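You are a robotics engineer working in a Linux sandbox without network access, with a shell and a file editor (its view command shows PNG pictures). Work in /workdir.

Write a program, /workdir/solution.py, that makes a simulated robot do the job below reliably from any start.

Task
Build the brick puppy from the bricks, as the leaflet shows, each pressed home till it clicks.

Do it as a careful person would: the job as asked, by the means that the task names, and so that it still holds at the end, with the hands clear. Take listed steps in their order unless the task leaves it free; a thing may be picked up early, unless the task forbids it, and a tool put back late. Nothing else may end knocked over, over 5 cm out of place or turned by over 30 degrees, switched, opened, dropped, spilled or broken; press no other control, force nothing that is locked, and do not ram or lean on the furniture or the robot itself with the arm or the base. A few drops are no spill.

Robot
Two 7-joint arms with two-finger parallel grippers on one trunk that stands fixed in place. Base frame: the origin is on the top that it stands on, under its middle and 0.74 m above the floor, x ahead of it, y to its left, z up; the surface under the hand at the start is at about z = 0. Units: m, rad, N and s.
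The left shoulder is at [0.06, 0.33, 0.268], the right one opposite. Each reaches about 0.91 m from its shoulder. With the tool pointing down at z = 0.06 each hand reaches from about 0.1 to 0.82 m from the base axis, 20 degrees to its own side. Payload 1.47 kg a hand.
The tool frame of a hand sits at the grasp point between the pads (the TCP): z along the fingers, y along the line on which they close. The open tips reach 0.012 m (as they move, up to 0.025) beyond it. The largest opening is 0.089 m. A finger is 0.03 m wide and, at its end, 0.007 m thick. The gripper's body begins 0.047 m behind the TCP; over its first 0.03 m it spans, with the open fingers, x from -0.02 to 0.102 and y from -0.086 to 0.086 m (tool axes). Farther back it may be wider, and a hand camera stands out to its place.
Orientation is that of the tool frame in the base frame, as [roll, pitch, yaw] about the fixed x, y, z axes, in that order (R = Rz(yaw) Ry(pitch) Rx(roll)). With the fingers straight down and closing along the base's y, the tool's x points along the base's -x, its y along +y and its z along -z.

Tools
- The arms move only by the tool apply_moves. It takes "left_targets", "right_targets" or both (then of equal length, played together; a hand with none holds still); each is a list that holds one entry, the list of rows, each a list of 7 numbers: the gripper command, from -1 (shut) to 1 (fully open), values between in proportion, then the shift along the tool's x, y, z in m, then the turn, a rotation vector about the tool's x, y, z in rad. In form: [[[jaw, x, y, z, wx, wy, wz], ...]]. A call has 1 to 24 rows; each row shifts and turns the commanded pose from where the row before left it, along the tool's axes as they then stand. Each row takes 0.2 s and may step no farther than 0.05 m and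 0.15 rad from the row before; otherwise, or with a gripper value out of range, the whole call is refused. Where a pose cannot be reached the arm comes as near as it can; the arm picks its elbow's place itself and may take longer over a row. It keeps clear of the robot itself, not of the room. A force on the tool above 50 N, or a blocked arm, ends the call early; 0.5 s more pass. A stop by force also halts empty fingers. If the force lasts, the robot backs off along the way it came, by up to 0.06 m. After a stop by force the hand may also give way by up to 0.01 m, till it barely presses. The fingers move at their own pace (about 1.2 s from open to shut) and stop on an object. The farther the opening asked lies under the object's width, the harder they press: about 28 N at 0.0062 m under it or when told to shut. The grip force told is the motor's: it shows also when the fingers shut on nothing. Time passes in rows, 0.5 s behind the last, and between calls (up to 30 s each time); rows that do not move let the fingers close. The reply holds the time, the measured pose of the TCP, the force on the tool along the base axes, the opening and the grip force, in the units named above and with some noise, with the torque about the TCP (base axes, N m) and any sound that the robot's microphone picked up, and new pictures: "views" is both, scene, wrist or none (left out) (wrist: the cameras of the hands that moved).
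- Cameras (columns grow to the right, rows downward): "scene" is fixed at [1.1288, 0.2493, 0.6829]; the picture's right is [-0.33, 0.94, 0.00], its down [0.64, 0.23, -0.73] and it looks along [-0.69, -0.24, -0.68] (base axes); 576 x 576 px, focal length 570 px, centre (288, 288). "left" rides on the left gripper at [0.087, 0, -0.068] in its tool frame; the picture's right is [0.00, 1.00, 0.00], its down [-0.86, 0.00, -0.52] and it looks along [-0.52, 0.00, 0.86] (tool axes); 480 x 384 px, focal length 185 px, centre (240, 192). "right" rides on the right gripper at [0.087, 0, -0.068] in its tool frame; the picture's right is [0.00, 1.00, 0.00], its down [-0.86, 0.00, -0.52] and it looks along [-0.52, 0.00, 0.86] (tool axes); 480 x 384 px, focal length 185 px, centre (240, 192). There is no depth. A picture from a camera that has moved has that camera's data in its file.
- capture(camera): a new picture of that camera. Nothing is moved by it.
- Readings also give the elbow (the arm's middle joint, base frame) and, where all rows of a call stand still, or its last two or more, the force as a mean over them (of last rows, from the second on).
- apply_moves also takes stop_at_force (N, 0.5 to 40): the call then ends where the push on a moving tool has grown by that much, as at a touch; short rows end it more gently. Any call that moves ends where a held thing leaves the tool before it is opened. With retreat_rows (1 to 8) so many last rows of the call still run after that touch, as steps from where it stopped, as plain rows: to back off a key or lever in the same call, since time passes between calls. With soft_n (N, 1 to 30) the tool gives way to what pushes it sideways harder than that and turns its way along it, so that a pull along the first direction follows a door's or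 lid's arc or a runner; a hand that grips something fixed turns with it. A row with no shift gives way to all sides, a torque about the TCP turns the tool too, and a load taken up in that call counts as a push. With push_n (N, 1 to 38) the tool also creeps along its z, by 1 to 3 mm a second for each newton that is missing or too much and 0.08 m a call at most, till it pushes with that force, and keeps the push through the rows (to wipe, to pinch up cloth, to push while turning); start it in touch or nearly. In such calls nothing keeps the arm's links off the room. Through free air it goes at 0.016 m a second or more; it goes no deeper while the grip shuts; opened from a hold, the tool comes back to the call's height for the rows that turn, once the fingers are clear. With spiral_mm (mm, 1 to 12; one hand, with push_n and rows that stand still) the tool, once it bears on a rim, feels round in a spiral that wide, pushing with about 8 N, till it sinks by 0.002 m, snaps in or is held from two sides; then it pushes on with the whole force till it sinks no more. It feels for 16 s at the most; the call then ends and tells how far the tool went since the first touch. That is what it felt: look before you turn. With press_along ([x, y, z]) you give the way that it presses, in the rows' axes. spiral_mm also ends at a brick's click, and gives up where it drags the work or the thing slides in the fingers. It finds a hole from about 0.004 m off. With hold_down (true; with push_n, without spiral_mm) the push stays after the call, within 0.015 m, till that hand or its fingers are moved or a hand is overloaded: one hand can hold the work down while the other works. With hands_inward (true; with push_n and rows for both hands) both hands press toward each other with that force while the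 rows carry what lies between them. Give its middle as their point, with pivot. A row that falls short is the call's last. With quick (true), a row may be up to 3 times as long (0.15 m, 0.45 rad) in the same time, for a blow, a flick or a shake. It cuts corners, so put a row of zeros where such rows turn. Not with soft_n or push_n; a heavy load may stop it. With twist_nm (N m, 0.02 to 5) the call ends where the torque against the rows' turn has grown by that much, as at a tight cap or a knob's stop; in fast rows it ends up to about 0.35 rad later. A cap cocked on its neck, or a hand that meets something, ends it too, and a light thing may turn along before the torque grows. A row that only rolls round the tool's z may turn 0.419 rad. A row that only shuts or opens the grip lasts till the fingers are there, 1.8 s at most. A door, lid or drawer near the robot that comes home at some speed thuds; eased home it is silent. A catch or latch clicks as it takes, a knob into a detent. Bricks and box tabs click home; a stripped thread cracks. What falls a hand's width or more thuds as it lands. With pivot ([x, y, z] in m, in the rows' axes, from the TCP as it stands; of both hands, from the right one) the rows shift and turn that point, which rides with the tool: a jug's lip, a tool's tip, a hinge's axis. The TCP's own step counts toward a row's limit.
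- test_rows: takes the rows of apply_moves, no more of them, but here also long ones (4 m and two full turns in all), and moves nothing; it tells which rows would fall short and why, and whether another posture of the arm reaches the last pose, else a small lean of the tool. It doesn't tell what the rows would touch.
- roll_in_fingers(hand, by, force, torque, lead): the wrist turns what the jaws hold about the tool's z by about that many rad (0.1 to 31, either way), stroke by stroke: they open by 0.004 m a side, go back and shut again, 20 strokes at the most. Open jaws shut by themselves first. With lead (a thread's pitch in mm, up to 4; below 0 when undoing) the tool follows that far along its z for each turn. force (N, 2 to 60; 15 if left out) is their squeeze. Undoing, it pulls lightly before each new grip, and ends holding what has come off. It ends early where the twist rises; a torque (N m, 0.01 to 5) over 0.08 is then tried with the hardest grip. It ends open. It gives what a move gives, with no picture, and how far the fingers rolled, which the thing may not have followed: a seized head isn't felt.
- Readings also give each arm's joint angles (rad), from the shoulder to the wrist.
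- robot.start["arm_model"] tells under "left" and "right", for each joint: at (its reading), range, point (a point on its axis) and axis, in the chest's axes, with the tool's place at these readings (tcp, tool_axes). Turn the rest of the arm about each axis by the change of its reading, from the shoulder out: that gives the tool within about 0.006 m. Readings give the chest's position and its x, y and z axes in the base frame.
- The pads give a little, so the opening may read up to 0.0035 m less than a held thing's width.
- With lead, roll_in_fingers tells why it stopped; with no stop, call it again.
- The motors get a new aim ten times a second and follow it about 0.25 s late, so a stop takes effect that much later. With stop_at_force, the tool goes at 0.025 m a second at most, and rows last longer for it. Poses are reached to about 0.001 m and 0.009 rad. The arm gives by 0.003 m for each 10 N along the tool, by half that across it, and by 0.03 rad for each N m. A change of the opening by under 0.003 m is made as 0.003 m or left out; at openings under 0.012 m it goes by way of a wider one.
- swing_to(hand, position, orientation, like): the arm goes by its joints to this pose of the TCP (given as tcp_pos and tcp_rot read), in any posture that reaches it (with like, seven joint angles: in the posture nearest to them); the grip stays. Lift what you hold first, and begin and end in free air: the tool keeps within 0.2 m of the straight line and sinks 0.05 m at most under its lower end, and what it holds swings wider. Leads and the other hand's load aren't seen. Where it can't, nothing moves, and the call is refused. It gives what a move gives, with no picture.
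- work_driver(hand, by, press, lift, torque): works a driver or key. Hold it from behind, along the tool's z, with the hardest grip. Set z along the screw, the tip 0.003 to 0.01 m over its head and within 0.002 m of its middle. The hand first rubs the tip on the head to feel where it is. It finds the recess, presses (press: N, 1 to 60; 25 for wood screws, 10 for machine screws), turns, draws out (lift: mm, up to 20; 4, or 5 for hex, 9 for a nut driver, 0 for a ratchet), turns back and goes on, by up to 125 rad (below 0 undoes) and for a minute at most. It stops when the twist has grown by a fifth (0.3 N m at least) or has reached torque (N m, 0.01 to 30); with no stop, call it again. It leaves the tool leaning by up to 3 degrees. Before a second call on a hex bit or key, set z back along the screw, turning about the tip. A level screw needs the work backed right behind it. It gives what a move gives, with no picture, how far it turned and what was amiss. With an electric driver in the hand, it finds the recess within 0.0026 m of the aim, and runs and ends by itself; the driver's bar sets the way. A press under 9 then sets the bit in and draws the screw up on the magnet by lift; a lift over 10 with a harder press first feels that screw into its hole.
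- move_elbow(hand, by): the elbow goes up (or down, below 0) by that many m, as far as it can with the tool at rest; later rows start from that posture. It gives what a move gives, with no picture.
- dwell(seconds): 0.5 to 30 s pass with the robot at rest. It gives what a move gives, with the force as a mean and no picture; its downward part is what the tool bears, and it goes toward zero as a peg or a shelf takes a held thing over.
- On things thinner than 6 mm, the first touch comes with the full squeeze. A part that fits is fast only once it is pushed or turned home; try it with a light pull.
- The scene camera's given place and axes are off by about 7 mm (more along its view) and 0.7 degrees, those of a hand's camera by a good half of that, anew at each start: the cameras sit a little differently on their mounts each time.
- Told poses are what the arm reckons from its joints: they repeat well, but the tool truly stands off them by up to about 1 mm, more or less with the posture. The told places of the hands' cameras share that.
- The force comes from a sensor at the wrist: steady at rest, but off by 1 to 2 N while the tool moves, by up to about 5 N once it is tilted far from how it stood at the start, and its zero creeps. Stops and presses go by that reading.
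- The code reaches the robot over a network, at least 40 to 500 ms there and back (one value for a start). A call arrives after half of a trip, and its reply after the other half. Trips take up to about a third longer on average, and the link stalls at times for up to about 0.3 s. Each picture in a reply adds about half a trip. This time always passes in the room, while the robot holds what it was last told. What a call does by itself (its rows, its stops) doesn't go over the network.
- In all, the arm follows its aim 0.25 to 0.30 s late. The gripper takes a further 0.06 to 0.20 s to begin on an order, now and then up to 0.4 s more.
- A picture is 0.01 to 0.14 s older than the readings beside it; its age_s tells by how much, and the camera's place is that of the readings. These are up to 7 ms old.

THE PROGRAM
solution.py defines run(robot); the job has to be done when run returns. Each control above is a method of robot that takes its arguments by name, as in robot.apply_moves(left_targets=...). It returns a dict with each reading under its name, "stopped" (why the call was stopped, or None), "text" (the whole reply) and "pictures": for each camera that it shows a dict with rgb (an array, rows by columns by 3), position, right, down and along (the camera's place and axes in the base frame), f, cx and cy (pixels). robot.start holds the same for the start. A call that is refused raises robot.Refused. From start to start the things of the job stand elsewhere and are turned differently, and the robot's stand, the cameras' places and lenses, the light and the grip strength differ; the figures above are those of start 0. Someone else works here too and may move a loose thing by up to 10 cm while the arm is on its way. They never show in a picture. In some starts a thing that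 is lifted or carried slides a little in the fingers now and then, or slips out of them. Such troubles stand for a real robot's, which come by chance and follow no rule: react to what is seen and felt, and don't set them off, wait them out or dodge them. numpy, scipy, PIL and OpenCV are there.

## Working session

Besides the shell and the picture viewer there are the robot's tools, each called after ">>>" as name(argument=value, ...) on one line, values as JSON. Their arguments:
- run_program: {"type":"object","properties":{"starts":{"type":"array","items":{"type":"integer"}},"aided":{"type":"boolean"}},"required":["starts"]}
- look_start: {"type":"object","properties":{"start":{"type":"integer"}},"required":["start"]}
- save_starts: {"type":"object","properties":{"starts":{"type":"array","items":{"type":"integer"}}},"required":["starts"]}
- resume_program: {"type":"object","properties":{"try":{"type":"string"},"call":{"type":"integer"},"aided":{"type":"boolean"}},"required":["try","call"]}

Start 0 reads:
time: 0.0
left_tcp_pos: [0.4281, 0.1748, 0.2736]
left_tcp_rot: [3.141, 0.0, -3.141]
left_ft_force: [0.0, 0.0, 0.0]
left_ft_torque: [0.0, 0.0, 0.0]
left_grip_width: 0.0888
left_grip_force: 0.1
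left_joint angles: [0.658, -0.269, -0.232, 2.18, -0.065, 1.223, -2.686]
left_elbow: [0.0452, 0.357, 0.5641]
right_tcp_pos: [0.4211, -0.1927, 0.2519]
right_tcp_rot: [3.142, 0.002, 3.141]
right_ft_force: [0.0, 0.0, 0.0]
right_ft_torque: [0.0, 0.0, 0.0]
right_grip_width: 0.0888
right_grip_force: 0.0
right_joint angles: [1.375, -0.492, -0.869, 2.258, -0.391, 1.237, -2.438]
right_elbow: [0.078, -0.444, 0.542]
chest position: [-0.0002, 0.0001, 0.2681]
chest axes: [[1.0, 0.0004, 0.0], [-0.0004, 1.0, 0.0], [0.0, 0.0, 1.0]]
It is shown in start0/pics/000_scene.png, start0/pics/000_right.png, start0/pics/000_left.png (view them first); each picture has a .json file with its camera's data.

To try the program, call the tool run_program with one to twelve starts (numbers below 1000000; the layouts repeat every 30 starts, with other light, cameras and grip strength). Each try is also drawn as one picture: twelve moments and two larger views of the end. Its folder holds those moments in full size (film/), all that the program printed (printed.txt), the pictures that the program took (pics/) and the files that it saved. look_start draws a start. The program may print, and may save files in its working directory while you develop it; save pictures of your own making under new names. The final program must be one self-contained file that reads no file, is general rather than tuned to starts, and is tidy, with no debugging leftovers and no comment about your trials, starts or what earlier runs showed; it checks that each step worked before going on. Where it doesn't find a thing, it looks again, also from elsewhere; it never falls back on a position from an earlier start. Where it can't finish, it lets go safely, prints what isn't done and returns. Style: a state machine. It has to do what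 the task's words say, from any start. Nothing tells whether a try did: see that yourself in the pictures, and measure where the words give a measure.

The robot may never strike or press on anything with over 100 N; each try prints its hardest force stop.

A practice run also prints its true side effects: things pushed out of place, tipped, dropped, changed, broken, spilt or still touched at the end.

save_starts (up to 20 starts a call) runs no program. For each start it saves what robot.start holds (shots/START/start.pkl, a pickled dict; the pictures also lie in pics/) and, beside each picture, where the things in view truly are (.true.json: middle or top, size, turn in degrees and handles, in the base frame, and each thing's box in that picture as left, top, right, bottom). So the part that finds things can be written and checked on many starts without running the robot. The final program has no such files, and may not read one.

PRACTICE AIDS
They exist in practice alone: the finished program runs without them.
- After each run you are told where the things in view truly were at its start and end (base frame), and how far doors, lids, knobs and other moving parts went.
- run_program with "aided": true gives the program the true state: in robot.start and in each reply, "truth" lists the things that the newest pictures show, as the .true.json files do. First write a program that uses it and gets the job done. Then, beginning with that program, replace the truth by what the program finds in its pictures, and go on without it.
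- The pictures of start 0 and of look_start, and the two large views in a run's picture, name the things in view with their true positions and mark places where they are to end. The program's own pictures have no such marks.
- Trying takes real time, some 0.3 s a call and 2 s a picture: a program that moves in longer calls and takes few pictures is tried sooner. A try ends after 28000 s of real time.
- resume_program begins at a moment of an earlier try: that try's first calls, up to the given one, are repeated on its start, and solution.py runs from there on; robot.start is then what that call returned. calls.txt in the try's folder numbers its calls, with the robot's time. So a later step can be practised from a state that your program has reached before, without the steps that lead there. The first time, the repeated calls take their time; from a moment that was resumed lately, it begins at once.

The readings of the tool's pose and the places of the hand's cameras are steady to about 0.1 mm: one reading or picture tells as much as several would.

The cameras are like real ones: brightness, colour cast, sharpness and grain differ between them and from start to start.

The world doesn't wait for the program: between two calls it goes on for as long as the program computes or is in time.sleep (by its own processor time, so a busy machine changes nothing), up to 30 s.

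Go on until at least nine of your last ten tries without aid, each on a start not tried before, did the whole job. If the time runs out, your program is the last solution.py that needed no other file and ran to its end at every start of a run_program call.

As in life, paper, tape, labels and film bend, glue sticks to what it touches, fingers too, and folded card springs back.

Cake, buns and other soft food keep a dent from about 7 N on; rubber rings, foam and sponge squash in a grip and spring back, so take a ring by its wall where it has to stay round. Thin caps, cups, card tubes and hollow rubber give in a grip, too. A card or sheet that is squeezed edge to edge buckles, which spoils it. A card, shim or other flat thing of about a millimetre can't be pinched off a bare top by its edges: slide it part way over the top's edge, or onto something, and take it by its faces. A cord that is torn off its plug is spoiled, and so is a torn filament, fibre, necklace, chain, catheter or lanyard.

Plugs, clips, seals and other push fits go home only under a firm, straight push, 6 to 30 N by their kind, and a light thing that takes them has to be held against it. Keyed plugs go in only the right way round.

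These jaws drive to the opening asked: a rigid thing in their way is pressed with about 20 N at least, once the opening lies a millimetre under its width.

```bash
cd /workdir; ls -laR . | head -50; for f in start0/pics/*.json; do echo $f; cat $f; echo; done; nproc; free -g; python3 -c "import sys; print(sys.version)"; pip list 2>/dev/null
```

```text
.:
total 16
drwxr-xr-x  4 agent agent 4096 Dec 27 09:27 .
drwxr-xr-x 22 root  root  4096 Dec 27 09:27 ..
drwxr-xr-x  2 agent agent 4096 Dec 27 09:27 pics
drwxr-xr-x  3 agent agent 4096 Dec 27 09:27 start0

./pics:
total 8
drwxr-xr-x 2 agent agent 4096 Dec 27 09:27 .
drwxr-xr-x 4 agent agent 4096 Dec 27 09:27 ..

./start0:
total 12
drwxr-xr-x 3 agent agent 4096 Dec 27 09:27 .
drwxr-xr-x 4 agent agent 4096 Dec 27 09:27 ..
drwxr-xr-x 2 agent agent 4096 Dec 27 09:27 pics

./start0/pics:
total 1128
drwxr-xr-x 2 agent agent   4096 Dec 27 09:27 .
drwxr-xr-x 3 agent agent   4096 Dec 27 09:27 ..
-rw-r--r-- 1 agent agent    192 Jan  1  1970 000_left.json
-rw-r--r-- 1 agent agent 293181 Jan  1  1970 000_left.png
-rw-r--r-- 1 agent agent    196 Jan  1  1970 000_right.json
-rw-r--r-- 1 agent agent 342018 Jan  1  1970 000_right.png
-rw-r--r-- 1 agent agent    196 Jan  1  1970 000_scene.json
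-rw-r--r-- 1 agent agent 492732 Jan  1  1970 000_scene.png
start0/pics/000_left.json
{"position": [0.342, 0.1743, 0.3408], "right": [-0.001, 1.0, -0.0005], "down": [0.856, 0.0012, 0.5171], "along": [0.5171, 0.0001, -0.856], "f": 185.1, "cx": 240.0, "cy": 192.0, "age_s": 0.094}
start0/pics/000_right.json
{"position": [0.3337, -0.1921, 0.3199], "right": [-0.0005, 1.0, 0.0007], "down": [0.8551, 0.0001, 0.5185], "along": [0.5185, 0.0009, -0.8551], "f": 185.1, "cx": 240.0, "cy": 192.0, "age_s": 0.108}
start0/pics/000_scene.json
{"position": [1.1288, 0.2493, 0.6829], "right": [-0.3312, 0.9436, 0.0], "down": [0.6426, 0.2255, -0.7323], "along": [-0.691, -0.2425, -0.681], "f": 570.2, "cx": 288.0, "cy": 288.0, "age_s": 0.099}
2
               total        used        free      shared  buff/cache   available
Mem:               3           0           3           0           0           3
Swap:              0           0           0
3.13.15 (main, Aug  5 2026, 12:25:43) [GCC 15.3.0]
```

View /workdir/start0/pics/000_scene.png

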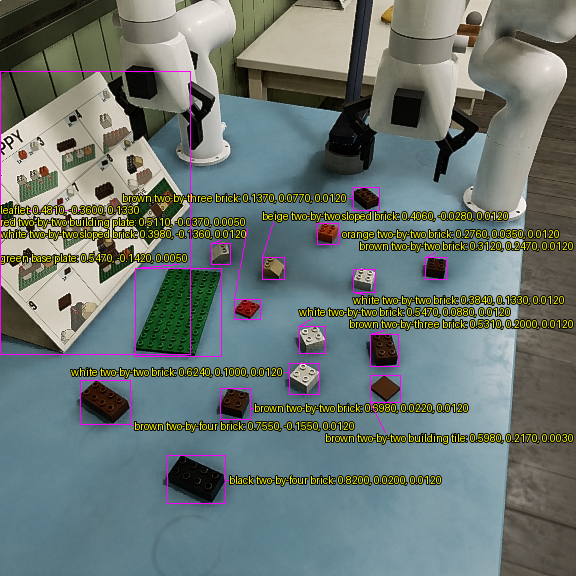

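View /workdir/start0/pics/000_left.png

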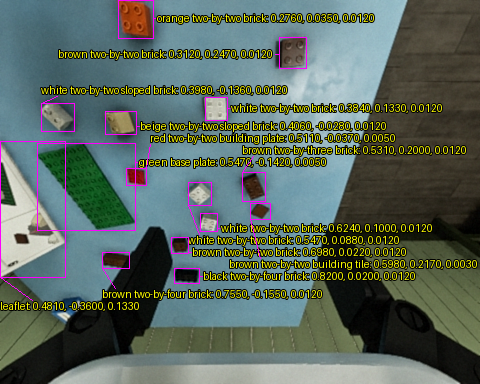

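View /workdir/start0/pics/000_right.png

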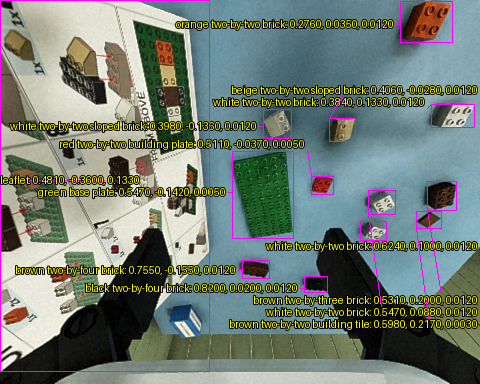

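>>> save_starts(starts=[0,1,2,3,4,5,6,7,8,9,10,11,12,13,14,15,16,17,18,19])

```text
shots/0: start.pkl, pics/000_scene.true.json, pics/000_right.true.json, pics/000_left.true.json
shots/1: start.pkl, pics/000_scene.true.json, pics/000_right.true.json, pics/000_left.true.json
shots/2: start.pkl, pics/000_scene.true.json, pics/000_right.true.json, pics/000_left.true.json
shots/3: start.pkl, pics/000_scene.true.json, pics/000_right.true.json, pics/000_left.true.json
shots/4: start.pkl, pics/000_scene.true.json, pics/000_right.true.json, pics/000_left.true.json
shots/5: start.pkl, pics/000_scene.true.json, pics/000_right.true.json, pics/000_left.true.json
shots/6: start.pkl, pics/000_scene.true.json, pics/000_right.true.json, pics/000_left.true.json
shots/7: start.pkl, pics/000_scene.true.json, pics/000_right.true.json, pics/000_left.true.json
shots/8: start.pkl, pics/000_scene.true.json, pics/000_right.true.json, pics/000_left.true.json
shots/9: start.pkl, pics/000_scene.true.json, pics/000_right.true.json, pics/000_left.true.json
shots/10: start.pkl, pics/000_scene.true.json, pics/000_right.true.json, pics/000_left.true.json
shots/11: start.pkl, pics/000_scene.true.json, pics/000_right.true.json, pics/000_left.true.json
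shots/12: start.pkl, pics/000_scene.true.json, pics/000_right.true.json, pics/000_left.true.json
shots/13: start.pkl, pics/000_scene.true.json, pics/000_right.true.json, pics/000_left.true.json
shots/14: start.pkl, pics/000_scene.true.json, pics/000_right.true.json, pics/000_left.true.json
shots/15: start.pkl, pics/000_scene.true.json, pics/000_right.true.json, pics/000_left.true.json
shots/16: start.pkl, pics/000_scene.true.json, pics/000_right.true.json, pics/000_left.true.json
shots/17: start.pkl, pics/000_scene.true.json, pics/000_right.true.json, pics/000_left.true.json
shots/18: start.pkl, pics/000_scene.true.json, pics/000_right.true.json, pics/000_left.true.json
shots/19: start.pkl, pics/000_scene.true.json, pics/000_right.true.json, pics/000_left.true.json
```

>>> save_starts(starts=[20,21,22,23,24,25,26,27,28,29,30,31,32,33,34,35,36,37,38,39])

```text
shots/20: start.pkl, pics/000_scene.true.json, pics/000_right.true.json, pics/000_left.true.json
shots/21: start.pkl, pics/000_scene.true.json, pics/000_right.true.json, pics/000_left.true.json
shots/22: start.pkl, pics/000_scene.true.json, pics/000_right.true.json, pics/000_left.true.json
shots/23: start.pkl, pics/000_scene.true.json, pics/000_right.true.json, pics/000_left.true.json
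shots/24: start.pkl, pics/000_scene.true.json, pics/000_right.true.json, pics/000_left.true.json
shots/25: start.pkl, pics/000_scene.true.json, pics/000_right.true.json, pics/000_left.true.json
shots/26: start.pkl, pics/000_scene.true.json, pics/000_right.true.json, pics/000_left.true.json
shots/27: start.pkl, pics/000_scene.true.json, pics/000_right.true.json, pics/000_left.true.json
shots/28: start.pkl, pics/000_scene.true.json, pics/000_right.true.json, pics/000_left.true.json
shots/29: start.pkl, pics/000_scene.true.json, pics/000_right.true.json, pics/000_left.true.json
shots/30: start.pkl, pics/000_scene.true.json, pics/000_right.true.json, pics/000_left.true.json
shots/31: start.pkl, pics/000_scene.true.json, pics/000_right.true.json, pics/000_left.true.json
shots/32: start.pkl, pics/000_scene.true.json, pics/000_right.true.json, pics/000_left.true.json
shots/33: start.pkl, pics/000_scene.true.json, pics/000_right.true.json, pics/000_left.true.json
shots/34: start.pkl, pics/000_scene.true.json, pics/000_right.true.json, pics/000_left.true.json
shots/35: start.pkl, pics/000_scene.true.json, pics/000_right.true.json, pics/000_left.true.json
shots/36: start.pkl, pics/000_scene.true.json, pics/000_right.true.json, pics/000_left.true.json
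shots/37: start.pkl, pics/000_scene.true.json, pics/000_right.true.json, pics/000_left.true.json
shots/38: start.pkl, pics/000_scene.true.json, pics/000_right.true.json, pics/000_left.true.json
shots/39: start.pkl, pics/000_scene.true.json, pics/000_right.true.json, pics/000_left.true.json
```

```bash
cd /workdir; mkdir -p dev v; python3 -c "
from PIL import Image
for k in range(0,3):
    ims=[Image.open(f'shots/{i}/pics/000_scene.png') for i in range(k*12,k*12+12)]
    W=Image.new('RGB',(4*480,3*480))
    for j,im in enumerate(ims): W.paste(im.resize((480,480),Image.LANCZOS),((j%4)*480,(j//4)*480))
    W.save(f'v/m{k}.png')
"
python3 - <<'E'
import json,collections
for i in range(40):
    th={}
    for c in ['scene','left','right']:
        for t in json.load(open(f'/workdir/shots/{i}/pics/000_{c}.true.json'))['things']:
            th[(t['name'],tuple(t['centre']))]=t
    s=collections.Counter(k[0] for k in th)
    print(i,len(th),[ (t['name'][:7],t['centre'][:2],t['yaw']) for t in th.values() if t['name'] in('leaflet',) or 'base' in t['name']])
    if i<8: print('    ',dict(s))
E
```

```text
0 16 [('green b', [0.547, -0.142], 12.0), ('leaflet', [0.481, -0.36], 179.0)]
     {'green base plate': 1, 'white two-by-two brick': 3, 'orange two-by-two brick': 1, 'brown two-by-three brick': 2, 'brown two-by-two brick': 2, 'white two-by-two sloped brick': 1, 'red two-by-two building plate': 1, 'brown two-by-four brick': 1, 'black two-by-four brick': 1, 'beige two-by-two sloped brick': 1, 'brown two-by-two building tile': 1, 'leaflet': 1}
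1 16 [('green b', [0.427, 0.008], -7.0), ('leaflet', [0.396, -0.347], 176.0)]
     {'green base plate': 1, 'white two-by-two brick': 3, 'orange two-by-two brick': 1, 'brown two-by-three brick': 2, 'brown two-by-two brick': 2, 'white two-by-two sloped brick': 1, 'red two-by-two building plate': 1, 'brown two-by-four brick': 1, 'black two-by-four brick': 1, 'beige two-by-two sloped brick': 1, 'brown two-by-two building tile': 1, 'leaflet': 1}
2 15 [('green b', [0.382, 0.183], 45.0), ('leaflet', [0.539, -0.062], -134.0)]
     {'green base plate': 1, 'white two-by-two brick': 3, 'brown two-by-three brick': 2, 'brown two-by-two brick': 2, 'white two-by-two sloped brick': 1, 'red two-by-two building plate': 1, 'brown two-by-four brick': 1, 'black two-by-four brick': 1, 'beige two-by-two sloped brick': 1, 'brown two-by-two building tile': 1, 'leaflet': 1}
3 15 [('green b', [0.313, -0.034], 96.0), ('leaflet', [0.6, -0.069], -84.0)]
     {'green base plate': 1, 'white two-by-two brick': 3, 'orange two-by-two brick': 1, 'brown two-by-three brick': 2, 'brown two-by-two brick': 2, 'white two-by-two sloped brick': 1, 'red two-by-two building plate': 1, 'brown two-by-four brick': 1, 'black two-by-four brick': 1, 'brown two-by-two building tile': 1, 'leaflet': 1}
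4 16 [('green b', [0.49, 0.164], 113.0), ('leaflet', [0.56, -0.325], 178.0)]
     {'green base plate': 1, 'white two-by-two brick': 3, 'orange two-by-two brick': 1, 'brown two-by-three brick': 2, 'brown two-by-two brick': 2, 'white two-by-two sloped brick': 1, 'red two-by-two building plate': 1, 'brown two-by-four brick': 1, 'black two-by-four brick': 1, 'beige two-by-two sloped brick': 1, 'brown two-by-two building tile': 1, 'leaflet': 1}
5 16 [('green b', [0.291, 0.042], 89.0), ('leaflet', [0.618, 0.023], -105.0)]
     {'green base plate': 1, 'white two-by-two brick': 3, 'orange two-by-two brick': 1, 'brown two-by-three brick': 2, 'brown two-by-two brick': 2, 'white two-by-two sloped brick': 1, 'red two-by-two building plate': 1, 'brown two-by-four brick': 1, 'black two-by-four brick': 1, 'beige two-by-two sloped brick': 1, 'brown two-by-two building tile': 1, 'leaflet': 1}
6 16 [('green b', [0.312, -0.113], 135.0), ('leaflet', [0.532, 0.16], -52.0)]
     {'green base plate': 1, 'white two-by-two brick': 3, 'orange two-by-two brick': 1, 'brown two-by-three brick': 2, 'brown two-by-two brick': 2, 'white two-by-two sloped brick': 1, 'red two-by-two building plate': 1, 'brown two-by-four brick': 1, 'black two-by-four brick': 1, 'beige two-by-two sloped brick': 1, 'brown two-by-two building tile': 1, 'leaflet': 1}
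7 16 [('green b', [0.425, 0.028], 6.0), ('leaflet', [0.403, -0.328], -177.0)]
     {'green base plate': 1, 'white two-by-two brick': 3, 'orange two-by-two brick': 1, 'brown two-by-three brick': 2, 'brown two-by-two brick': 2, 'white two-by-two sloped brick': 1, 'red two-by-two building plate': 1, 'brown two-by-four brick': 1, 'black two-by-four brick': 1, 'beige two-by-two sloped brick': 1, 'brown two-by-two building tile': 1, 'leaflet': 1}
8 16 [('green b', [0.42, -0.023], -9.0), ('leaflet', [0.654, -0.05], -90.0)]
9 16 [('green b', [0.562, -0.2], 51.0), ('leaflet', [0.628, 0.055], -45.0)]
10 14 [('green b', [0.294, -0.084], 138.0), ('leaflet', [0.629, 0.046], -50.0)]
11 15 [('green b', [0.22, -0.107], -175.0), ('leaflet', [0.437, -0.326], -176.0)]
12 13 [('green b', [0.328, -0.075], 93.0), ('leaflet', [0.624, -0.214], -87.0)]
13 16 [('green b', [0.544, -0.13], -131.0), ('leaflet', [0.456, -0.349], 179.0)]
14 15 [('green b', [0.375, -0.15], 138.0), ('leaflet', [0.61, -0.037], -45.0)]
15 15 [('green b', [0.38, -0.245], 91.0), ('leaflet', [0.594, -0.135], -47.0)]
16 14 [('green b', [0.337, -0.156], 107.0), ('leaflet', [0.605, -0.236], -92.0)]
17 15 [('green b', [0.315, -0.436], -171.0), ('leaflet', [0.59, -0.038], -52.0)]
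18 15 [('green b', [0.301, 0.077], 44.0), ('leaflet', [0.458, -0.153], -120.0)]
19 16 [('green b', [0.434, 0.237], 146.0), ('leaflet', [0.556, -0.113], -136.0)]
20 16 [('green b', [0.349, -0.113], 176.0), ('leaflet', [0.639, -0.014], -96.0)]
21 15 [('green b', [0.284, 0.283], 138.0), ('leaflet', [0.62, -0.036], -133.0)]
22 16 [('green b', [0.348, -0.169], 86.0), ('leaflet', [0.612, -0.164], -95.0)]
23 16 [('green b', [0.378, -0.21], 151.0), ('leaflet', [0.669, 0.004], -43.0)]
24 15 [('green b', [0.291, 0.107], 50.0), ('leaflet', [0.571, -0.083], -142.0)]
25 16 [('green b', [0.291, 0.3], 90.0), ('leaflet', [0.576, 0.24], -95.0)]
26 16 [('green b', [0.449, -0.03], 102.0), ('leaflet', [0.344, -0.336], 174.0)]
27 16 [('green b', [0.258, 0.25], -47.0), ('leaflet', [0.555, -0.141], -143.0)]
28 16 [('green b', [0.375, -0.03], -180.0), ('leaflet', [0.404, -0.345], 174.0)]
29 16 [('green b', [0.36, 0.256], 39.0), ('leaflet', [0.549, 0.036], -133.0)]
30 16 [('green b', [0.547, -0.142], 12.0), ('leaflet', [0.481, -0.36], 179.0)]
31 16 [('green b', [0.427, 0.008], -7.0), ('leaflet', [0.396, -0.347], 176.0)]
32 16 [('green b', [0.382, 0.183], 45.0), ('leaflet', [0.539, -0.062], -134.0)]
33 16 [('green b', [0.313, -0.034], 96.0), ('leaflet', [0.6, -0.069], -84.0)]
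34 16 [('green b', [0.49, 0.164], 113.0), ('leaflet', [0.56, -0.325], 178.0)]
35 16 [('green b', [0.291, 0.042], 89.0), ('leaflet', [0.618, 0.023], -105.0)]
36 16 [('green b', [0.312, -0.113], 135.0), ('leaflet', [0.532, 0.16], -53.0)]
37 16 [('green b', [0.425, 0.028], 6.0), ('leaflet', [0.403, -0.328], -177.0)]
38 15 [('green b', [0.42, -0.023], -9.0), ('leaflet', [0.654, -0.05], -90.0)]
39 16 [('green b', [0.562, -0.2], 51.0), ('leaflet', [0.628, 0.055], -45.0)]
```

View /workdir/v/m0.png

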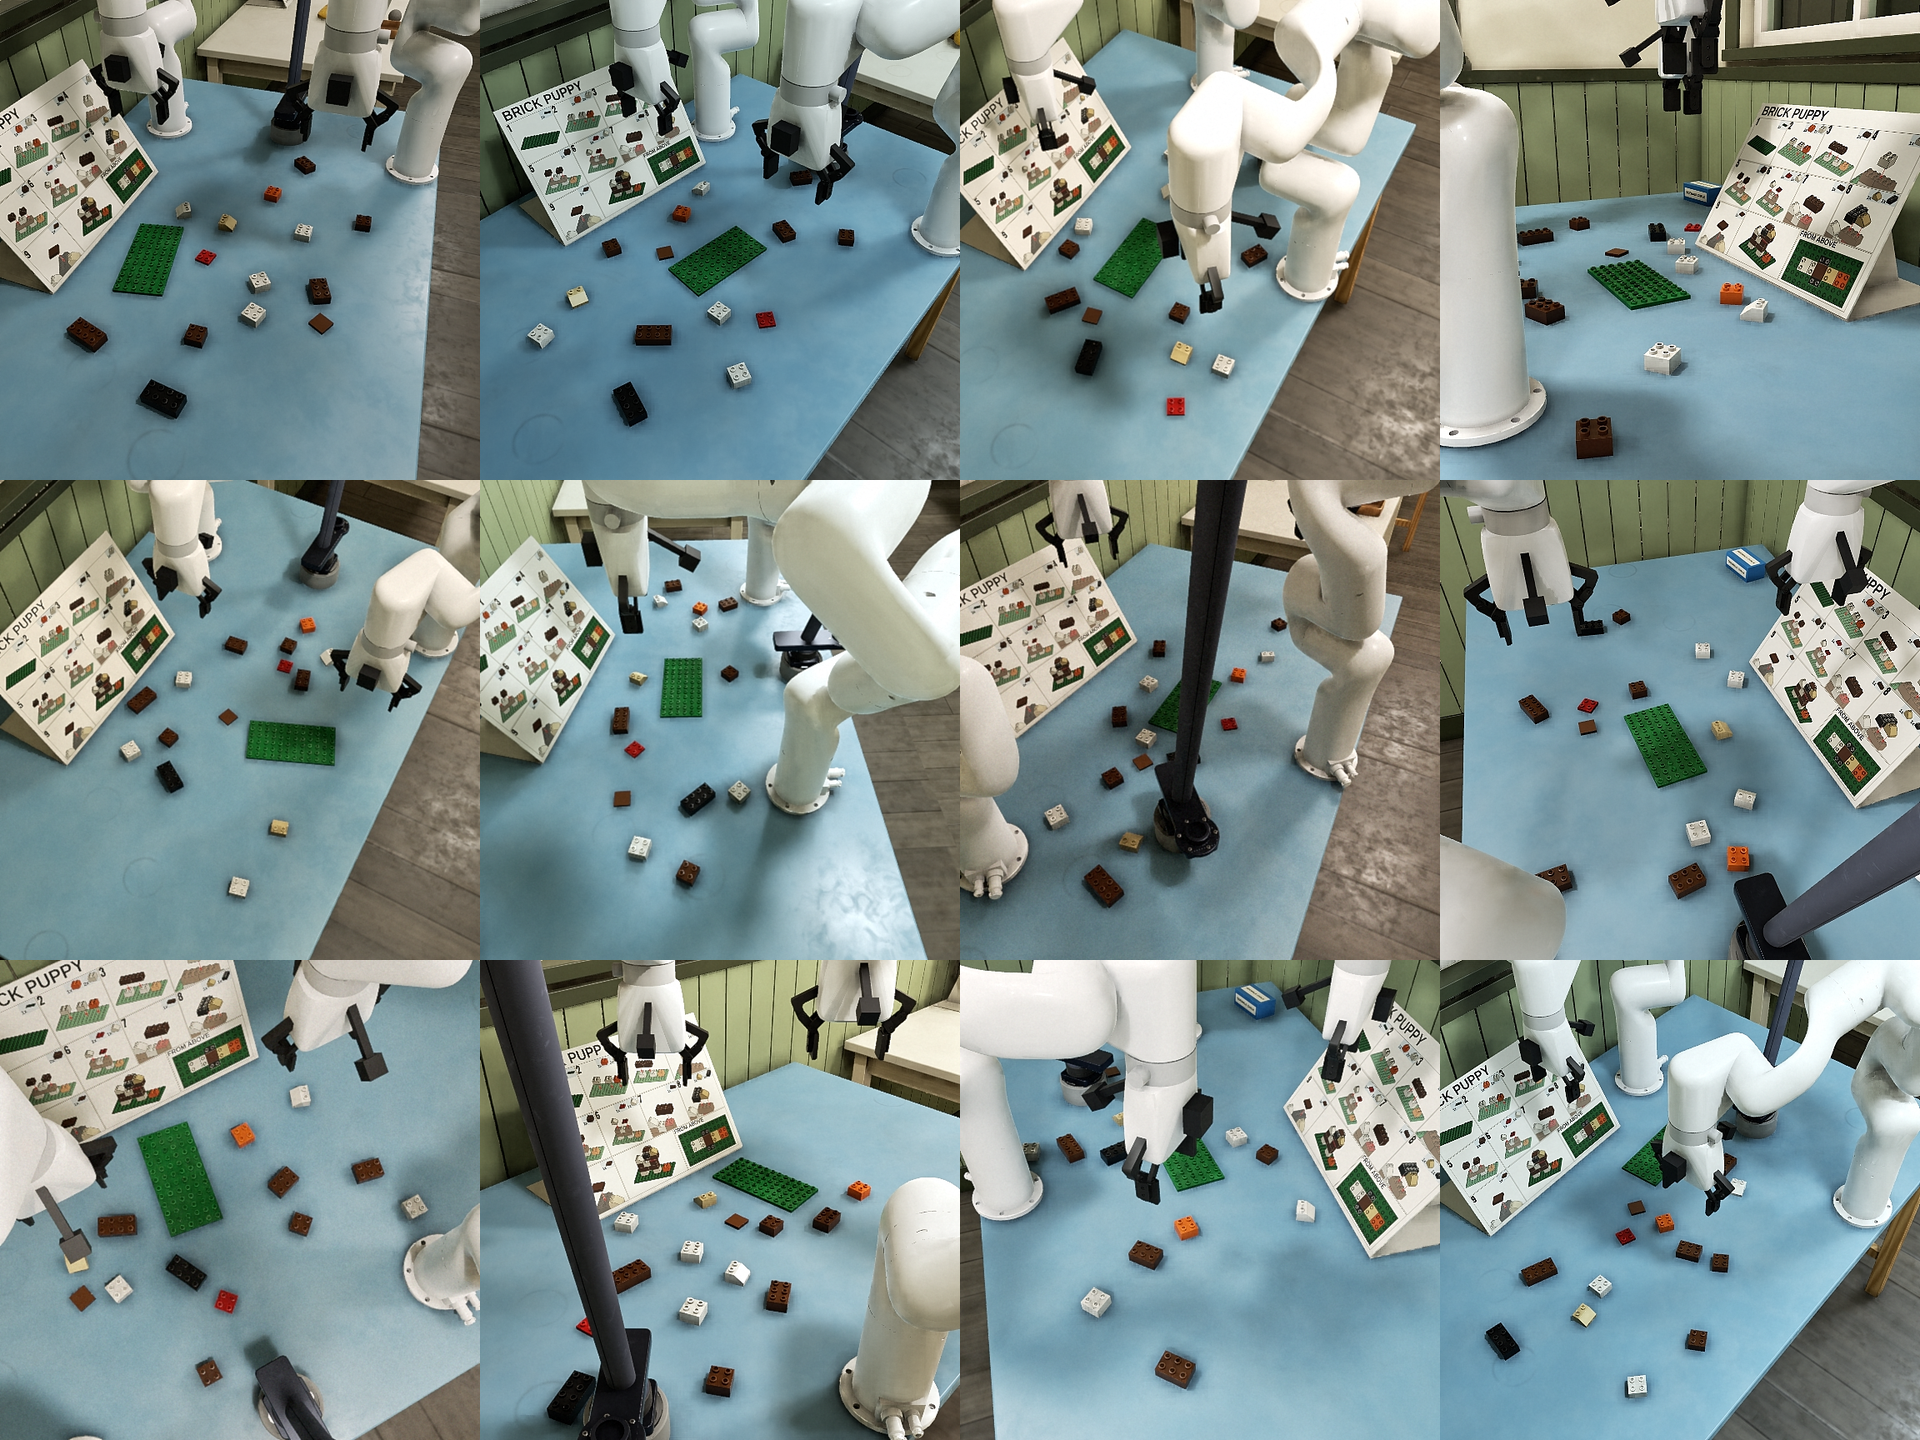

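View /workdir/v/m1.png

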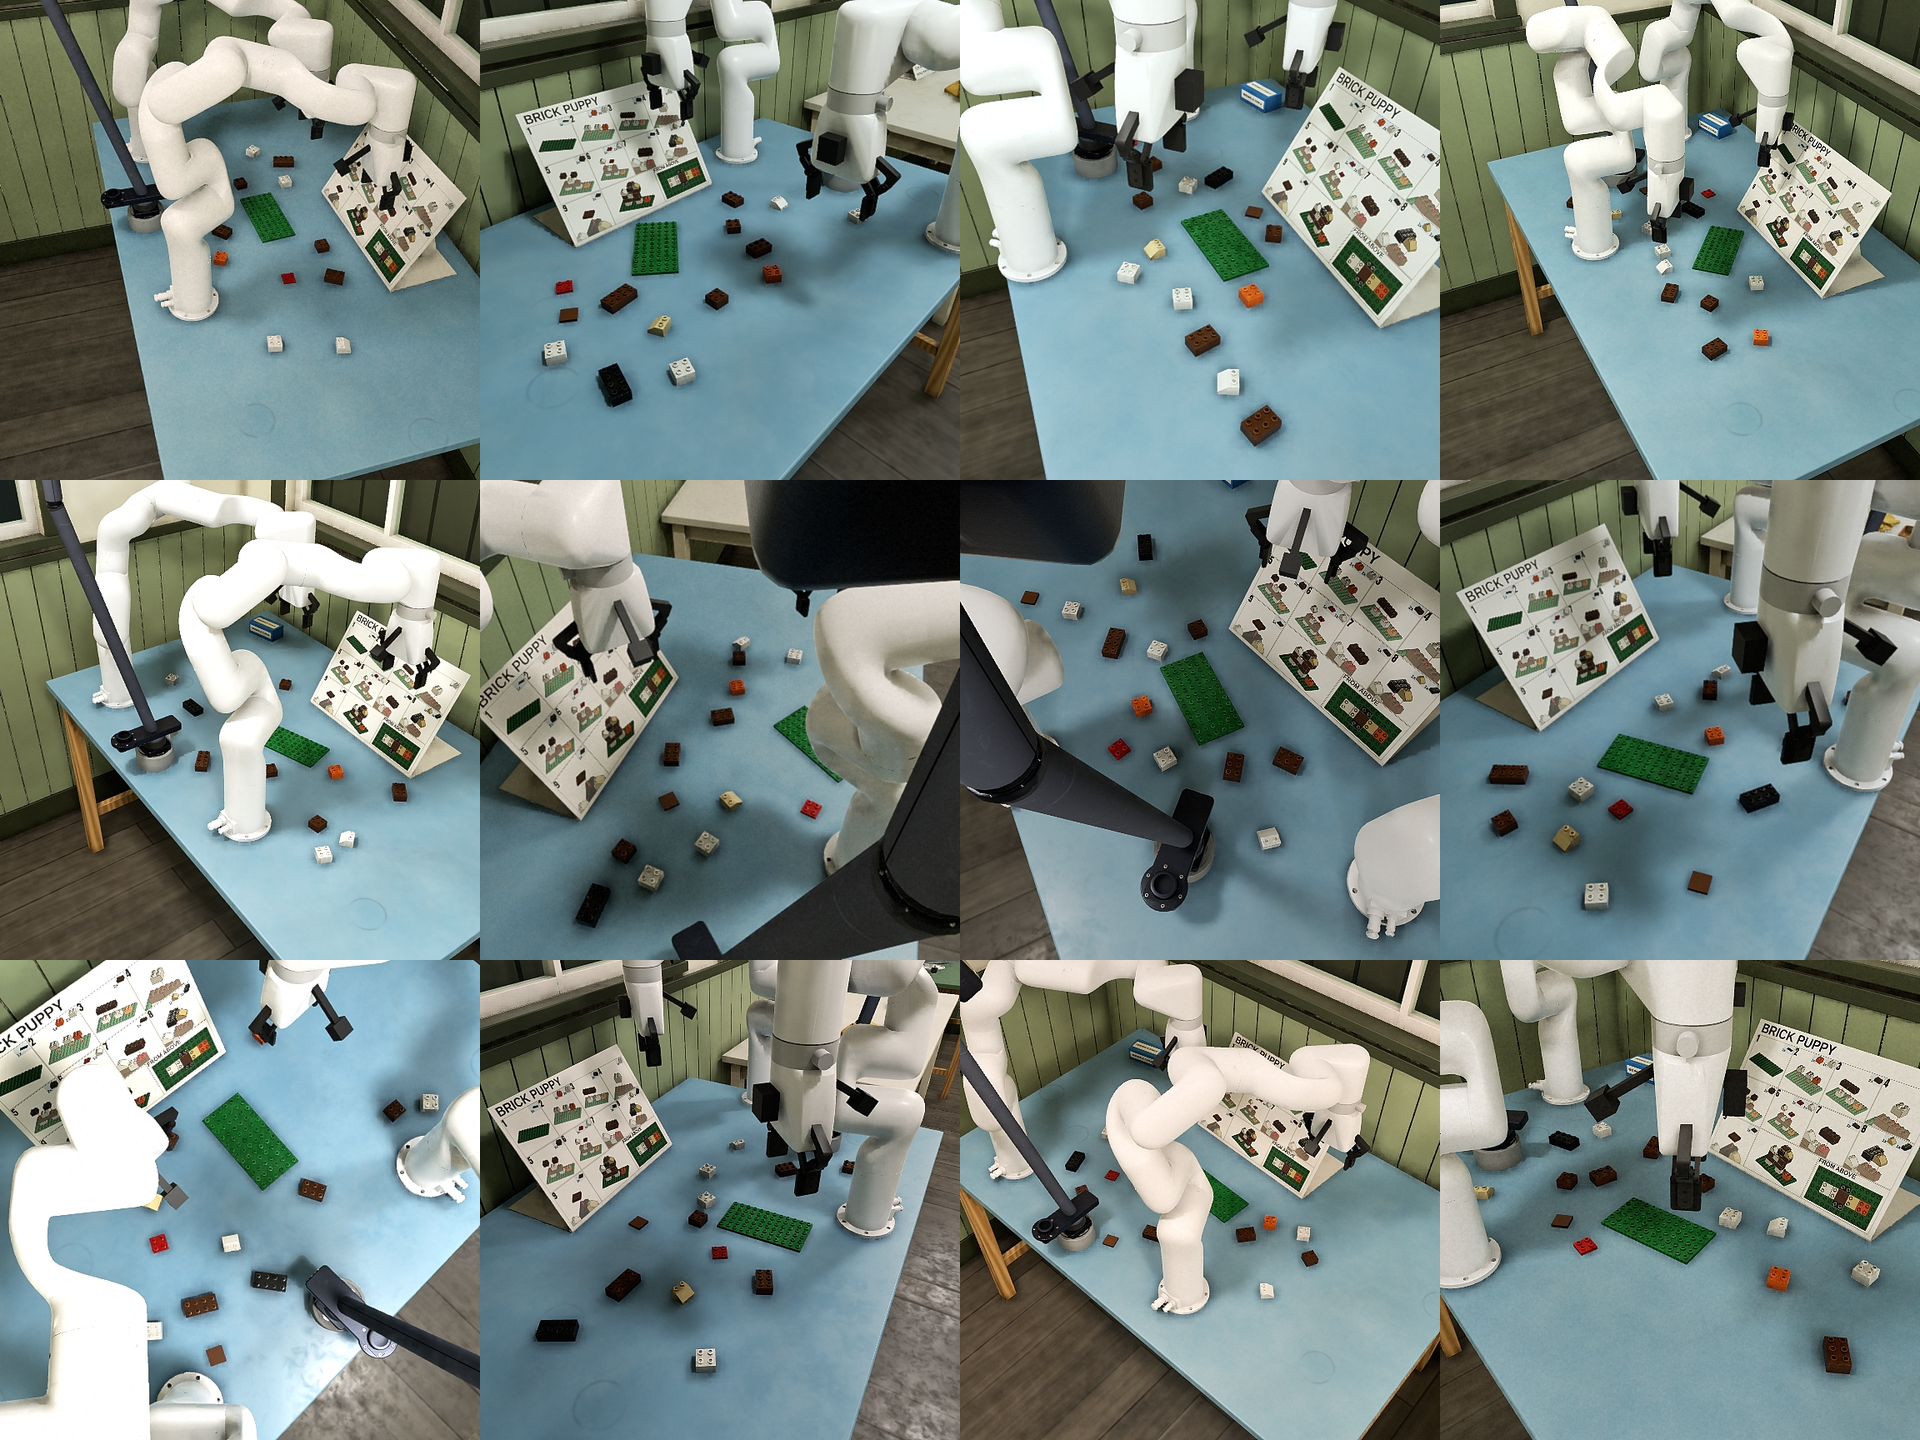

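```bash
cd /workdir; python3 - <<'E'
import json,pickle,numpy as np
for i in range(30):
    s=pickle.load(open(f'shots/{i}/start.pkl','rb'))
    th={}
    for c in ['scene','left','right']:
        for t in json.load(open(f'/workdir/shots/{i}/pics/000_{c}.true.json'))['things']:
            th[(t['name'],tuple(t['centre']))]=t
    P=np.array([t['centre'] for t in th.values() if 'two-by' in t['name']])
    d=np.linalg.norm(P[:,None,:2]-P[None,:,:2],axis=2)+np.eye(len(P))
    print(i,s['left_tcp_pos'],s['right_tcp_pos'],s['left_tcp_rot'][2],s['pictures']['scene']['position'],round(s['pictures']['scene']['f']),round(s['pictures']['left']['f'],1),'x',P[:,0].min(),P[:,0].max(),'y',P[:,1].min(),P[:,1].max(),'mind',d.min().round(3),'tilt',max(t['tilt'] for t in th.values()), set(t['name'] for t in th.values() if 'two-by' not in t['name'])-{'leaflet','green base plate'})
E
```

```text
0 [0.4281, 0.1748, 0.2736] [0.4211, -0.1927, 0.2519] -3.141 [1.1288 0.2493 0.6829] 570 185.1 x 0.137 0.82 y -0.155 0.247 mind 0.069 tilt 0 set()
1 [0.4297, 0.1721, 0.2911] [0.4344, -0.1597, 0.2754] -3.14 [0.9882 0.4914 0.7771] 623 185.1 x 0.095 0.785 y -0.18 0.216 mind 0.088 tilt 0 set()
2 [0.3391, 0.5136, 0.3439] [0.5106, 0.0199, 0.2497] 3.14 [0.4885 1.0374 1.0902] 791 185.1 x 0.149 0.551 y -0.09 0.534 mind 0.067 tilt 0 set()
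3 [0.45, 0.1073, 0.2673] [0.3451, -0.184, 0.3343] 3.142 [ 0.0513 -0.907   0.3195] 727 185.1 x 0.138 0.528 y -0.432 0.359 mind 0.066 tilt 0 set()
4 [0.4527, 0.29, 0.2368] [0.4486, -0.1138, 0.272] 3.138 [1.1737 0.424  1.2282] 780 185.1 x 0.175 0.831 y -0.184 0.233 mind 0.057 tilt 0 set()
5 [0.345, 0.1857, 0.3379] [0.382, -0.0871, 0.3267] -3.141 [0.2408 0.7796 0.7638] 522 185.1 x 0.162 0.426 y -0.367 0.497 mind 0.071 tilt 0 set()
6 [0.4618, 0.0326, 0.315] [0.4351, -0.4708, 0.3045] -3.14 [-0.4348  0.1196  0.7353] 554 185.1 x -0.063 0.522 y -0.451 0.21 mind 0.058 tilt 0 set()
7 [0.4182, 0.1986, 0.3025] [0.4076, -0.2179, 0.2806] -3.14 [-0.2003  0.1791  0.6965] 601 185.1 x 0.139 0.857 y -0.168 0.259 mind 0.062 tilt 0 set()
8 [0.3691, 0.1308, 0.3097] [0.3926, -0.245, 0.3145] 3.142 [0.0946 0.0348 0.983 ] 710 185.1 x 0.104 0.519 y -0.35 0.215 mind 0.062 tilt 0 set()
9 [0.4624, -0.0061, 0.2706] [0.3982, -0.2938, 0.3409] -3.141 [-0.4481 -0.1083  0.6517] 720 185.1 x 0.046 0.527 y -0.381 0.077 mind 0.065 tilt 0 set()
10 [0.5441, -0.0068, 0.2442] [0.4188, -0.357, 0.2421] -3.141 [ 0.6756 -0.7813  0.7103] 635 185.1 x 0.009 0.564 y -0.496 0.095 mind 0.077 tilt 0 set()
11 [0.4369, 0.1522, 0.2394] [0.4099, -0.2147, 0.2665] 3.141 [1.0364 0.6339 1.0956] 791 185.1 x 0.161 0.784 y -0.069 0.268 mind 0.068 tilt 0 set()
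12 [0.4628, -0.0113, 0.2447] [0.4731, -0.3981, 0.3144] -3.142 [-0.1195 -1.4129  1.22  ] 791 185.1 x 0.16 0.452 y -0.561 0.229 mind 0.099 tilt 0 set()
13 [0.4707, 0.2543, 0.2381] [0.4172, -0.1997, 0.2657] -3.138 [1.0775 0.5818 0.6055] 590 185.1 x 0.14 0.864 y -0.153 0.175 mind 0.085 tilt 0 set()
14 [0.4628, -0.0114, 0.2765] [0.3674, -0.3874, 0.3239] -3.141 [ 0.6329 -0.8939  0.661 ] 634 185.1 x 0.119 0.563 y -0.502 0.054 mind 0.077 tilt 0 set()
15 [0.4568, -0.0722, 0.2145] [0.3244, -0.5033, 0.2502] -3.142 [ 0.7103 -1.5854  1.0746] 791 185.1 x -0.063 0.556 y -0.602 0.006 mind 0.065 tilt 0 set()
16 [0.4628, 0.0004, 0.2929] [0.4295, -0.4251, 0.3366] 3.142 [-0.5836 -1.2559  1.1112] 791 185.1 x 0.092 0.507 y -0.521 0.313 mind 0.078 tilt 0 set()
17 [0.386, -0.0686, 0.3434] [0.4245, -0.4798, 0.2787] -3.14 [-0.1914  0.09    0.8609] 619 185.1 x 0.19 0.672 y -0.541 0.106 mind 0.061 tilt 0 set()
18 [0.3784, 0.3768, 0.3109] [0.3888, -0.0445, 0.3161] -3.142 [-0.2206 -0.1027  0.8958] 638 185.1 x 0.071 0.638 y -0.127 0.516 mind 0.09 tilt 0 set()
19 [0.3472, 0.5407, 0.3446] [0.3872, 0.0608, 0.3285] 3.14 [0.5516 0.9298 0.705 ] 628 185.1 x -0.025 0.704 y -0.016 0.505 mind 0.078 tilt 0 set()
20 [0.3803, 0.094, 0.2921] [0.3952, -0.2414, 0.2824] -3.141 [0.1233 0.131  1.0894] 676 185.1 x 0.093 0.496 y -0.43 0.422 mind 0.074 tilt 0 set()
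21 [0.363, 0.5282, 0.3285] [0.4627, -0.0075, 0.3112] 3.142 [0.6064 1.0137 0.6738] 557 185.1 x -0.007 0.731 y -0.063 0.578 mind 0.07 tilt 0 set()
22 [0.3888, -0.0441, 0.3334] [0.4191, -0.4635, 0.3053] 3.142 [-0.5871 -0.9642  1.3755] 791 185.1 x 0.048 0.495 y -0.503 0.22 mind 0.077 tilt 0 set()
23 [0.4571, 0.0718, 0.2451] [0.4545, -0.471, 0.2987] -3.141 [ 0.4934 -0.9623  0.6257] 652 185.1 x 0.018 0.733 y -0.47 0.132 mind 0.073 tilt 0 set()
24 [0.355, 0.4346, 0.3275] [0.4614, 0.0333, 0.3384] 3.141 [0.718  0.7633 0.7692] 534 185.1 x 0.05 0.677 y -0.175 0.5 mind 0.076 tilt 0 set()
25 [0.0683, 0.7304, 0.3154] [0.4562, 0.0768, 0.2792] 3.141 [-0.1352 -0.3078  0.8699] 614 185.1 x 0.085 0.475 y -0.171 0.735 mind 0.07 tilt 0 set()
26 [0.3715, 0.2757, 0.3167] [0.5079, -0.1599, 0.2973] -3.141 [1.1708 0.1966 0.7797] 576 185.1 x 0.075 0.816 y -0.132 0.217 mind 0.068 tilt 0 set()
27 [0.3475, 0.5378, 0.3451] [0.4628, 0.0014, 0.2971] 3.136 [-0.4543 -0.1581  0.7466] 721 185.1 x -0.001 0.676 y -0.208 0.466 mind 0.072 tilt 0 set()
28 [0.4283, 0.1748, 0.2374] [0.4168, -0.2011, 0.2764] -3.14 [1.0232 0.4969 0.6219] 604 185.1 x 0.093 0.737 y -0.183 0.273 mind 0.072 tilt 0 set()
29 [0.4028, 0.4984, 0.3074] [0.4573, 0.0737, 0.2704] -3.141 [0.5292 1.0444 0.7767] 612 185.1 x 0.168 0.783 y -0.104 0.591 mind 0.088 tilt 0 set()
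```

```bash
cd /workdir; cat > solution.py <<'E'
import numpy as np, pickle, time
from scipy.spatial.transform import Rotation as Rot

class Arm:
    def __init__(s, robot, hand):
        s.r=robot; s.h=hand; s.upd(robot.start); s.jaw=1.0
    def upd(s, rep):
        s.p=np.array(rep[s.h+'_tcp_pos']); s.R=Rot.from_euler('xyz',rep[s.h+'_tcp_rot']).as_matrix(); s.rep=rep
    def go(s,p,R,views='none',**kw):
        p=np.array(p,float)
        rv=Rot.from_matrix(s.R.T@R).as_rotvec()
        n=int(max(1,np.ceil(np.linalg.norm(p-s.p)/0.04),np.ceil(np.linalg.norm(rv)/0.13)))
        rows=[]; Rc=s.R.copy()
        for i in range(n):
            rows.append([s.jaw,*(Rc.T@((p-s.p)/n)),*(rv/n)]); Rc=Rc@Rot.from_rotvec(rv/n).as_matrix()
        rows=[[float(v) for v in r] for r in rows]
        while rows:
            rep=s.r.apply_moves(**{s.h+'_targets':[rows[:24]]},views=views if len(rows)<=24 else 'none',**kw); rows=rows[24:]
        s.upd(rep); print(s.h,p.round(4),s.p,rep['stopped'])
        return rep

def run(robot):
    print([a for a in dir(robot) if not a.startswith('_')])
    L=Arm(robot,'left'); R=Arm(robot,'right')
    D=np.diag([-1.,1,-1])
    print(L.go([0.3,0.45,0.3],D)['text'])
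    a=np.radians(63)
    up=np.array([np.cos(a),0,np.sin(a)]); n=np.array([-np.sin(a),0,np.cos(a)])
    o=np.array([0.557,-0.05,0.0])
    Rt=np.column_stack([-up,[0,1,0],-n])
    R.go([0.40,-0.2,0.3],Rt)
    R.go(o+up*0.2+n*0.2,Rt); robot.capture(camera='right')
    R.go(o+up*0.2+n*0.1,Rt); robot.capture(camera='right')
    for v in (0.215,0.13,0.05):
        for u in (0.15,0.05,-0.05,-0.15):
            R.go(o+up*(v+0.075)+np.array([0,u,0])+n*0.045,Rt)
            rep=robot.capture(camera='right')
    print(rep['text'])
    R.go([0.40,-0.2,0.3],Rt)
E
```

```text
(no output)
```

>>> run_program(starts=[8], aided=true)

```text
start 8: the program ran to its end; ended at 46 s after 31 calls; force stops 0; side effects: none; picture: runs/003_start8/film.png
truly, at the start (base frame, m): green base plate middle [0.42, -0.023, 0.005], turned -9.0 degrees; white two-by-two brick middle [0.294, 0.154, 0.012], turned 102.0 degrees; white two-by-two brick middle [0.174, -0.35, 0.012], turned 179.0 degrees; orange two-by-two brick middle [0.433, -0.158, 0.012], turned 1.0 degrees; brown two-by-three brick middle [0.322, -0.177, 0.012], turned -73.0 degrees; brown two-by-three brick middle [0.269, -0.317, 0.012], turned -102.0 degrees; white two-by-two brick middle [0.519, 0.202, 0.012], turned -49.0 degrees; brown two-by-two brick middle [0.243, -0.165, 0.012], turned 131.0 degrees; brown two-by-two brick middle [0.104, 0.087, 0.012], turned -91.0 degrees; white two-by-two sloped brick middle [0.45, -0.285, 0.012], turned 70.0 degrees; red two-by-two building plate middle [0.191, 0.009, 0.005], turned 41.0 degrees; brown two-by-four brick middle [0.392, 0.11, 0.012], turned -115.0 degrees; black two-by-four brick middle [0.264, 0.044, 0.012], turned 27.0 degrees; beige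 two-by-two sloped brick middle [0.371, 0.197, 0.012], turned 165.0 degrees; brown two-by-two building tile middle [0.312, 0.215, 0.003], turned 14.0 degrees; leaflet middle [0.654, -0.05, 0.133], turned -90.0 degrees
truly, at the end (base frame, m): green base plate middle [0.42, -0.023, 0.005], turned -9.0 degrees; white two-by-two brick middle [0.294, 0.154, 0.012], turned 102.0 degrees; white two-by-two brick middle [0.174, -0.35, 0.012], turned 179.0 degrees; orange two-by-two brick middle [0.433, -0.158, 0.012], turned 1.0 degrees; brown two-by-three brick middle [0.322, -0.177, 0.012], turned -73.0 degrees; brown two-by-three brick middle [0.269, -0.317, 0.012], turned -102.0 degrees; white two-by-two brick middle [0.519, 0.202, 0.012], turned -49.0 degrees; brown two-by-two brick middle [0.243, -0.165, 0.012], turned 131.0 degrees; brown two-by-two brick middle [0.104, 0.087, 0.012], turned -91.0 degrees; white two-by-two sloped brick middle [0.45, -0.285, 0.012], turned 70.0 degrees; red two-by-two building plate middle [0.191, 0.009, 0.005], turned 41.0 degrees; brown two-by-four brick middle [0.392, 0.11, 0.012], turned -115.0 degrees; black two-by-four brick middle [0.264, 0.044, 0.012], turned 27.0 degrees; beige two-by-two sloped brick middle [0.371, 0.197, 0.012], turned 165.0 degrees; brown two-by-two building tile middle [0.312, 0.215, 0.003], turned 14.0 degrees; leaflet middle [0.654, -0.05, 0.133], turned -90.0 degrees
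['Refused', 'start']
left [0.3  0.45 0.3 ] [0.2998 0.4494 0.2996] None
time: 3.4
left_tcp_pos: [0.2998, 0.4494, 0.2996]
left_tcp_rot: [-3.141, 0.0, 3.142]
left_ft_force: [0.0, 0.1, 0.0]
left_ft_torque: [-0.01, 0.01, 0.0]
left_grip_width: 0.0888
left_grip_force: 0.1
left_joint angles: [0.745, -1.131, -0.688, 2.396, -0.623, 1.733, -2.848]
left_elbow: [-0.1, 0.5232, 0.429]
right_tcp_pos: [0.3926, -0.245, 0.3145]
right_tcp_rot: [-3.141, 0.0, 3.14]
right_ft_force: [0.1, 0.1, 0.0]
right_ft_torque: [-0.02, 0.02, 0.01]
right_grip_width: 0.0888
right_grip_force: 0.2
right_joint angles: [1.304, -0.716, -0.754, 2.206, -0.468, 1.506, -2.423]
right_elbow: [0.0519, -0.497, 0.5141]
left joints allow a turn about the tool's z of: [1.047, -6.283]
chest position: [-0.0, -0.0001, 0.268]
chest axes: [[1.0, 0.0, 0.0], [0.0, 1.0, 0.0], [0.0, 0.0, 1.0]]
right [ 0.4 -0.2  0.3] [ 0.4    -0.2     0.2999] None
right [ 0.4696 -0.05    0.269 ] [ 0.4694 -0.051   0.2706] None
right [ 0.5587 -0.05    0.2236] [ 0.558  -0.0478  0.223 ] None
right [0.6486 0.1    0.2788] [0.6494 0.0998 0.2783] None
right [0.6486 0.     0.2788] [6.479e-01 3.000e-04 2.780e-01] None
right [ 0.6486 -0.1     0.2788] [ 0.6486 -0.0994  0.2799] None
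right [ 0.6486 -0.2     0.2788] [ 0.6479 -0.2013  0.2792] None
right [0.61   0.1    0.2031] [0.6116 0.1004 0.2035] None
right [0.61   0.     0.2031] [6.102e-01 5.000e-04 2.027e-01] None
right [ 0.61   -0.1     0.2031] [ 0.6089 -0.0996  0.2035] None
right [ 0.61   -0.2     0.2031] [ 0.6103 -0.1996  0.2035] None
right [0.5737 0.1    0.1318] [0.5752 0.1003 0.1318] None
right [0.5737 0.     0.1318] [ 5.736e-01 -4.000e-04  1.309e-01] None
right [ 0.5737 -0.1     0.1318] [ 0.5738 -0.1002  0.1323] None
right [ 0.5737 -0.2     0.1318] [ 0.5731 -0.2001  0.1317] None
taken
right [ 0.4 -0.2  0.3] [ 0.401  -0.1992  0.3007] None
```

```bash
cd /workdir; ls -R runs/003_start8 | head -80; cat runs/003_start8/calls.txt | head -20; python3 -c "
from PIL import Image
import glob
fs=sorted(glob.glob('runs/003_start8/pics/*right.png'))
print(fs)
ims=[Image.open(f).rotate(180) for f in fs[-12:]]
W=Image.new('RGB',(4*480,3*384))
for j,im in enumerate(ims): W.paste(im,((j%4)*480,(j//4)*384))
W.save('v/leaf.png')
"
```

```text
runs/003_start8:
calls.txt
film
film.png
pics
printed.txt
solution.py

runs/003_start8/film:
00_0s.png
01_6s.png
02_6s.png
03_12s.png
04_17s.png
05_25s.png
06_25s.png
07_30s.png
08_36s.png
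09_42s.png
10_42s.png
11_46s.png

runs/003_start8/pics:
000_left.json
000_left.png
000_right.json
000_right.png
000_scene.json
000_scene.png
005_right.json
005_right.png
008_right.json
008_right.png
010_right.json
010_right.png
012_right.json
012_right.png
015_right.json
015_right.png
017_right.json
017_right.png
020_right.json
020_right.png
022_right.json
022_right.png
025_right.json
025_right.png
027_right.json
027_right.png
030_right.json
030_right.png
032_right.json
032_right.png
034_right.json
034_right.png
037_right.json
037_right.png
1 3.4 s apply_moves
2 6.2 s apply_moves
3 8.9 s apply_moves
4 9.3 s capture
5 11.9 s apply_moves
6 12.3 s capture
7 14.6 s apply_moves
8 15.1 s capture
9 16.8 s apply_moves
10 17.3 s capture
11 19.0 s apply_moves
12 19.4 s capture
13 21.2 s apply_moves
14 21.6 s capture
15 25.2 s apply_moves
16 25.6 s capture
17 28.2 s apply_moves
18 28.6 s capture
19 30.4 s apply_moves
20 30.8 s capture
['runs/003_start8/pics/000_right.png', 'runs/003_start8/pics/005_right.png', 'runs/003_start8/pics/008_right.png', 'runs/003_start8/pics/010_right.png', 'runs/003_start8/pics/012_right.png', 'runs/003_start8/pics/015_right.png', 'runs/003_start8/pics/017_right.png', 'runs/003_start8/pics/020_right.png', 'runs/003_start8/pics/022_right.png', 'runs/003_start8/pics/025_right.png', 'runs/003_start8/pics/027_right.png', 'runs/003_start8/pics/030_right.png', 'runs/003_start8/pics/032_right.png', 'runs/003_start8/pics/034_right.png', 'runs/003_start8/pics/037_right.png']
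```

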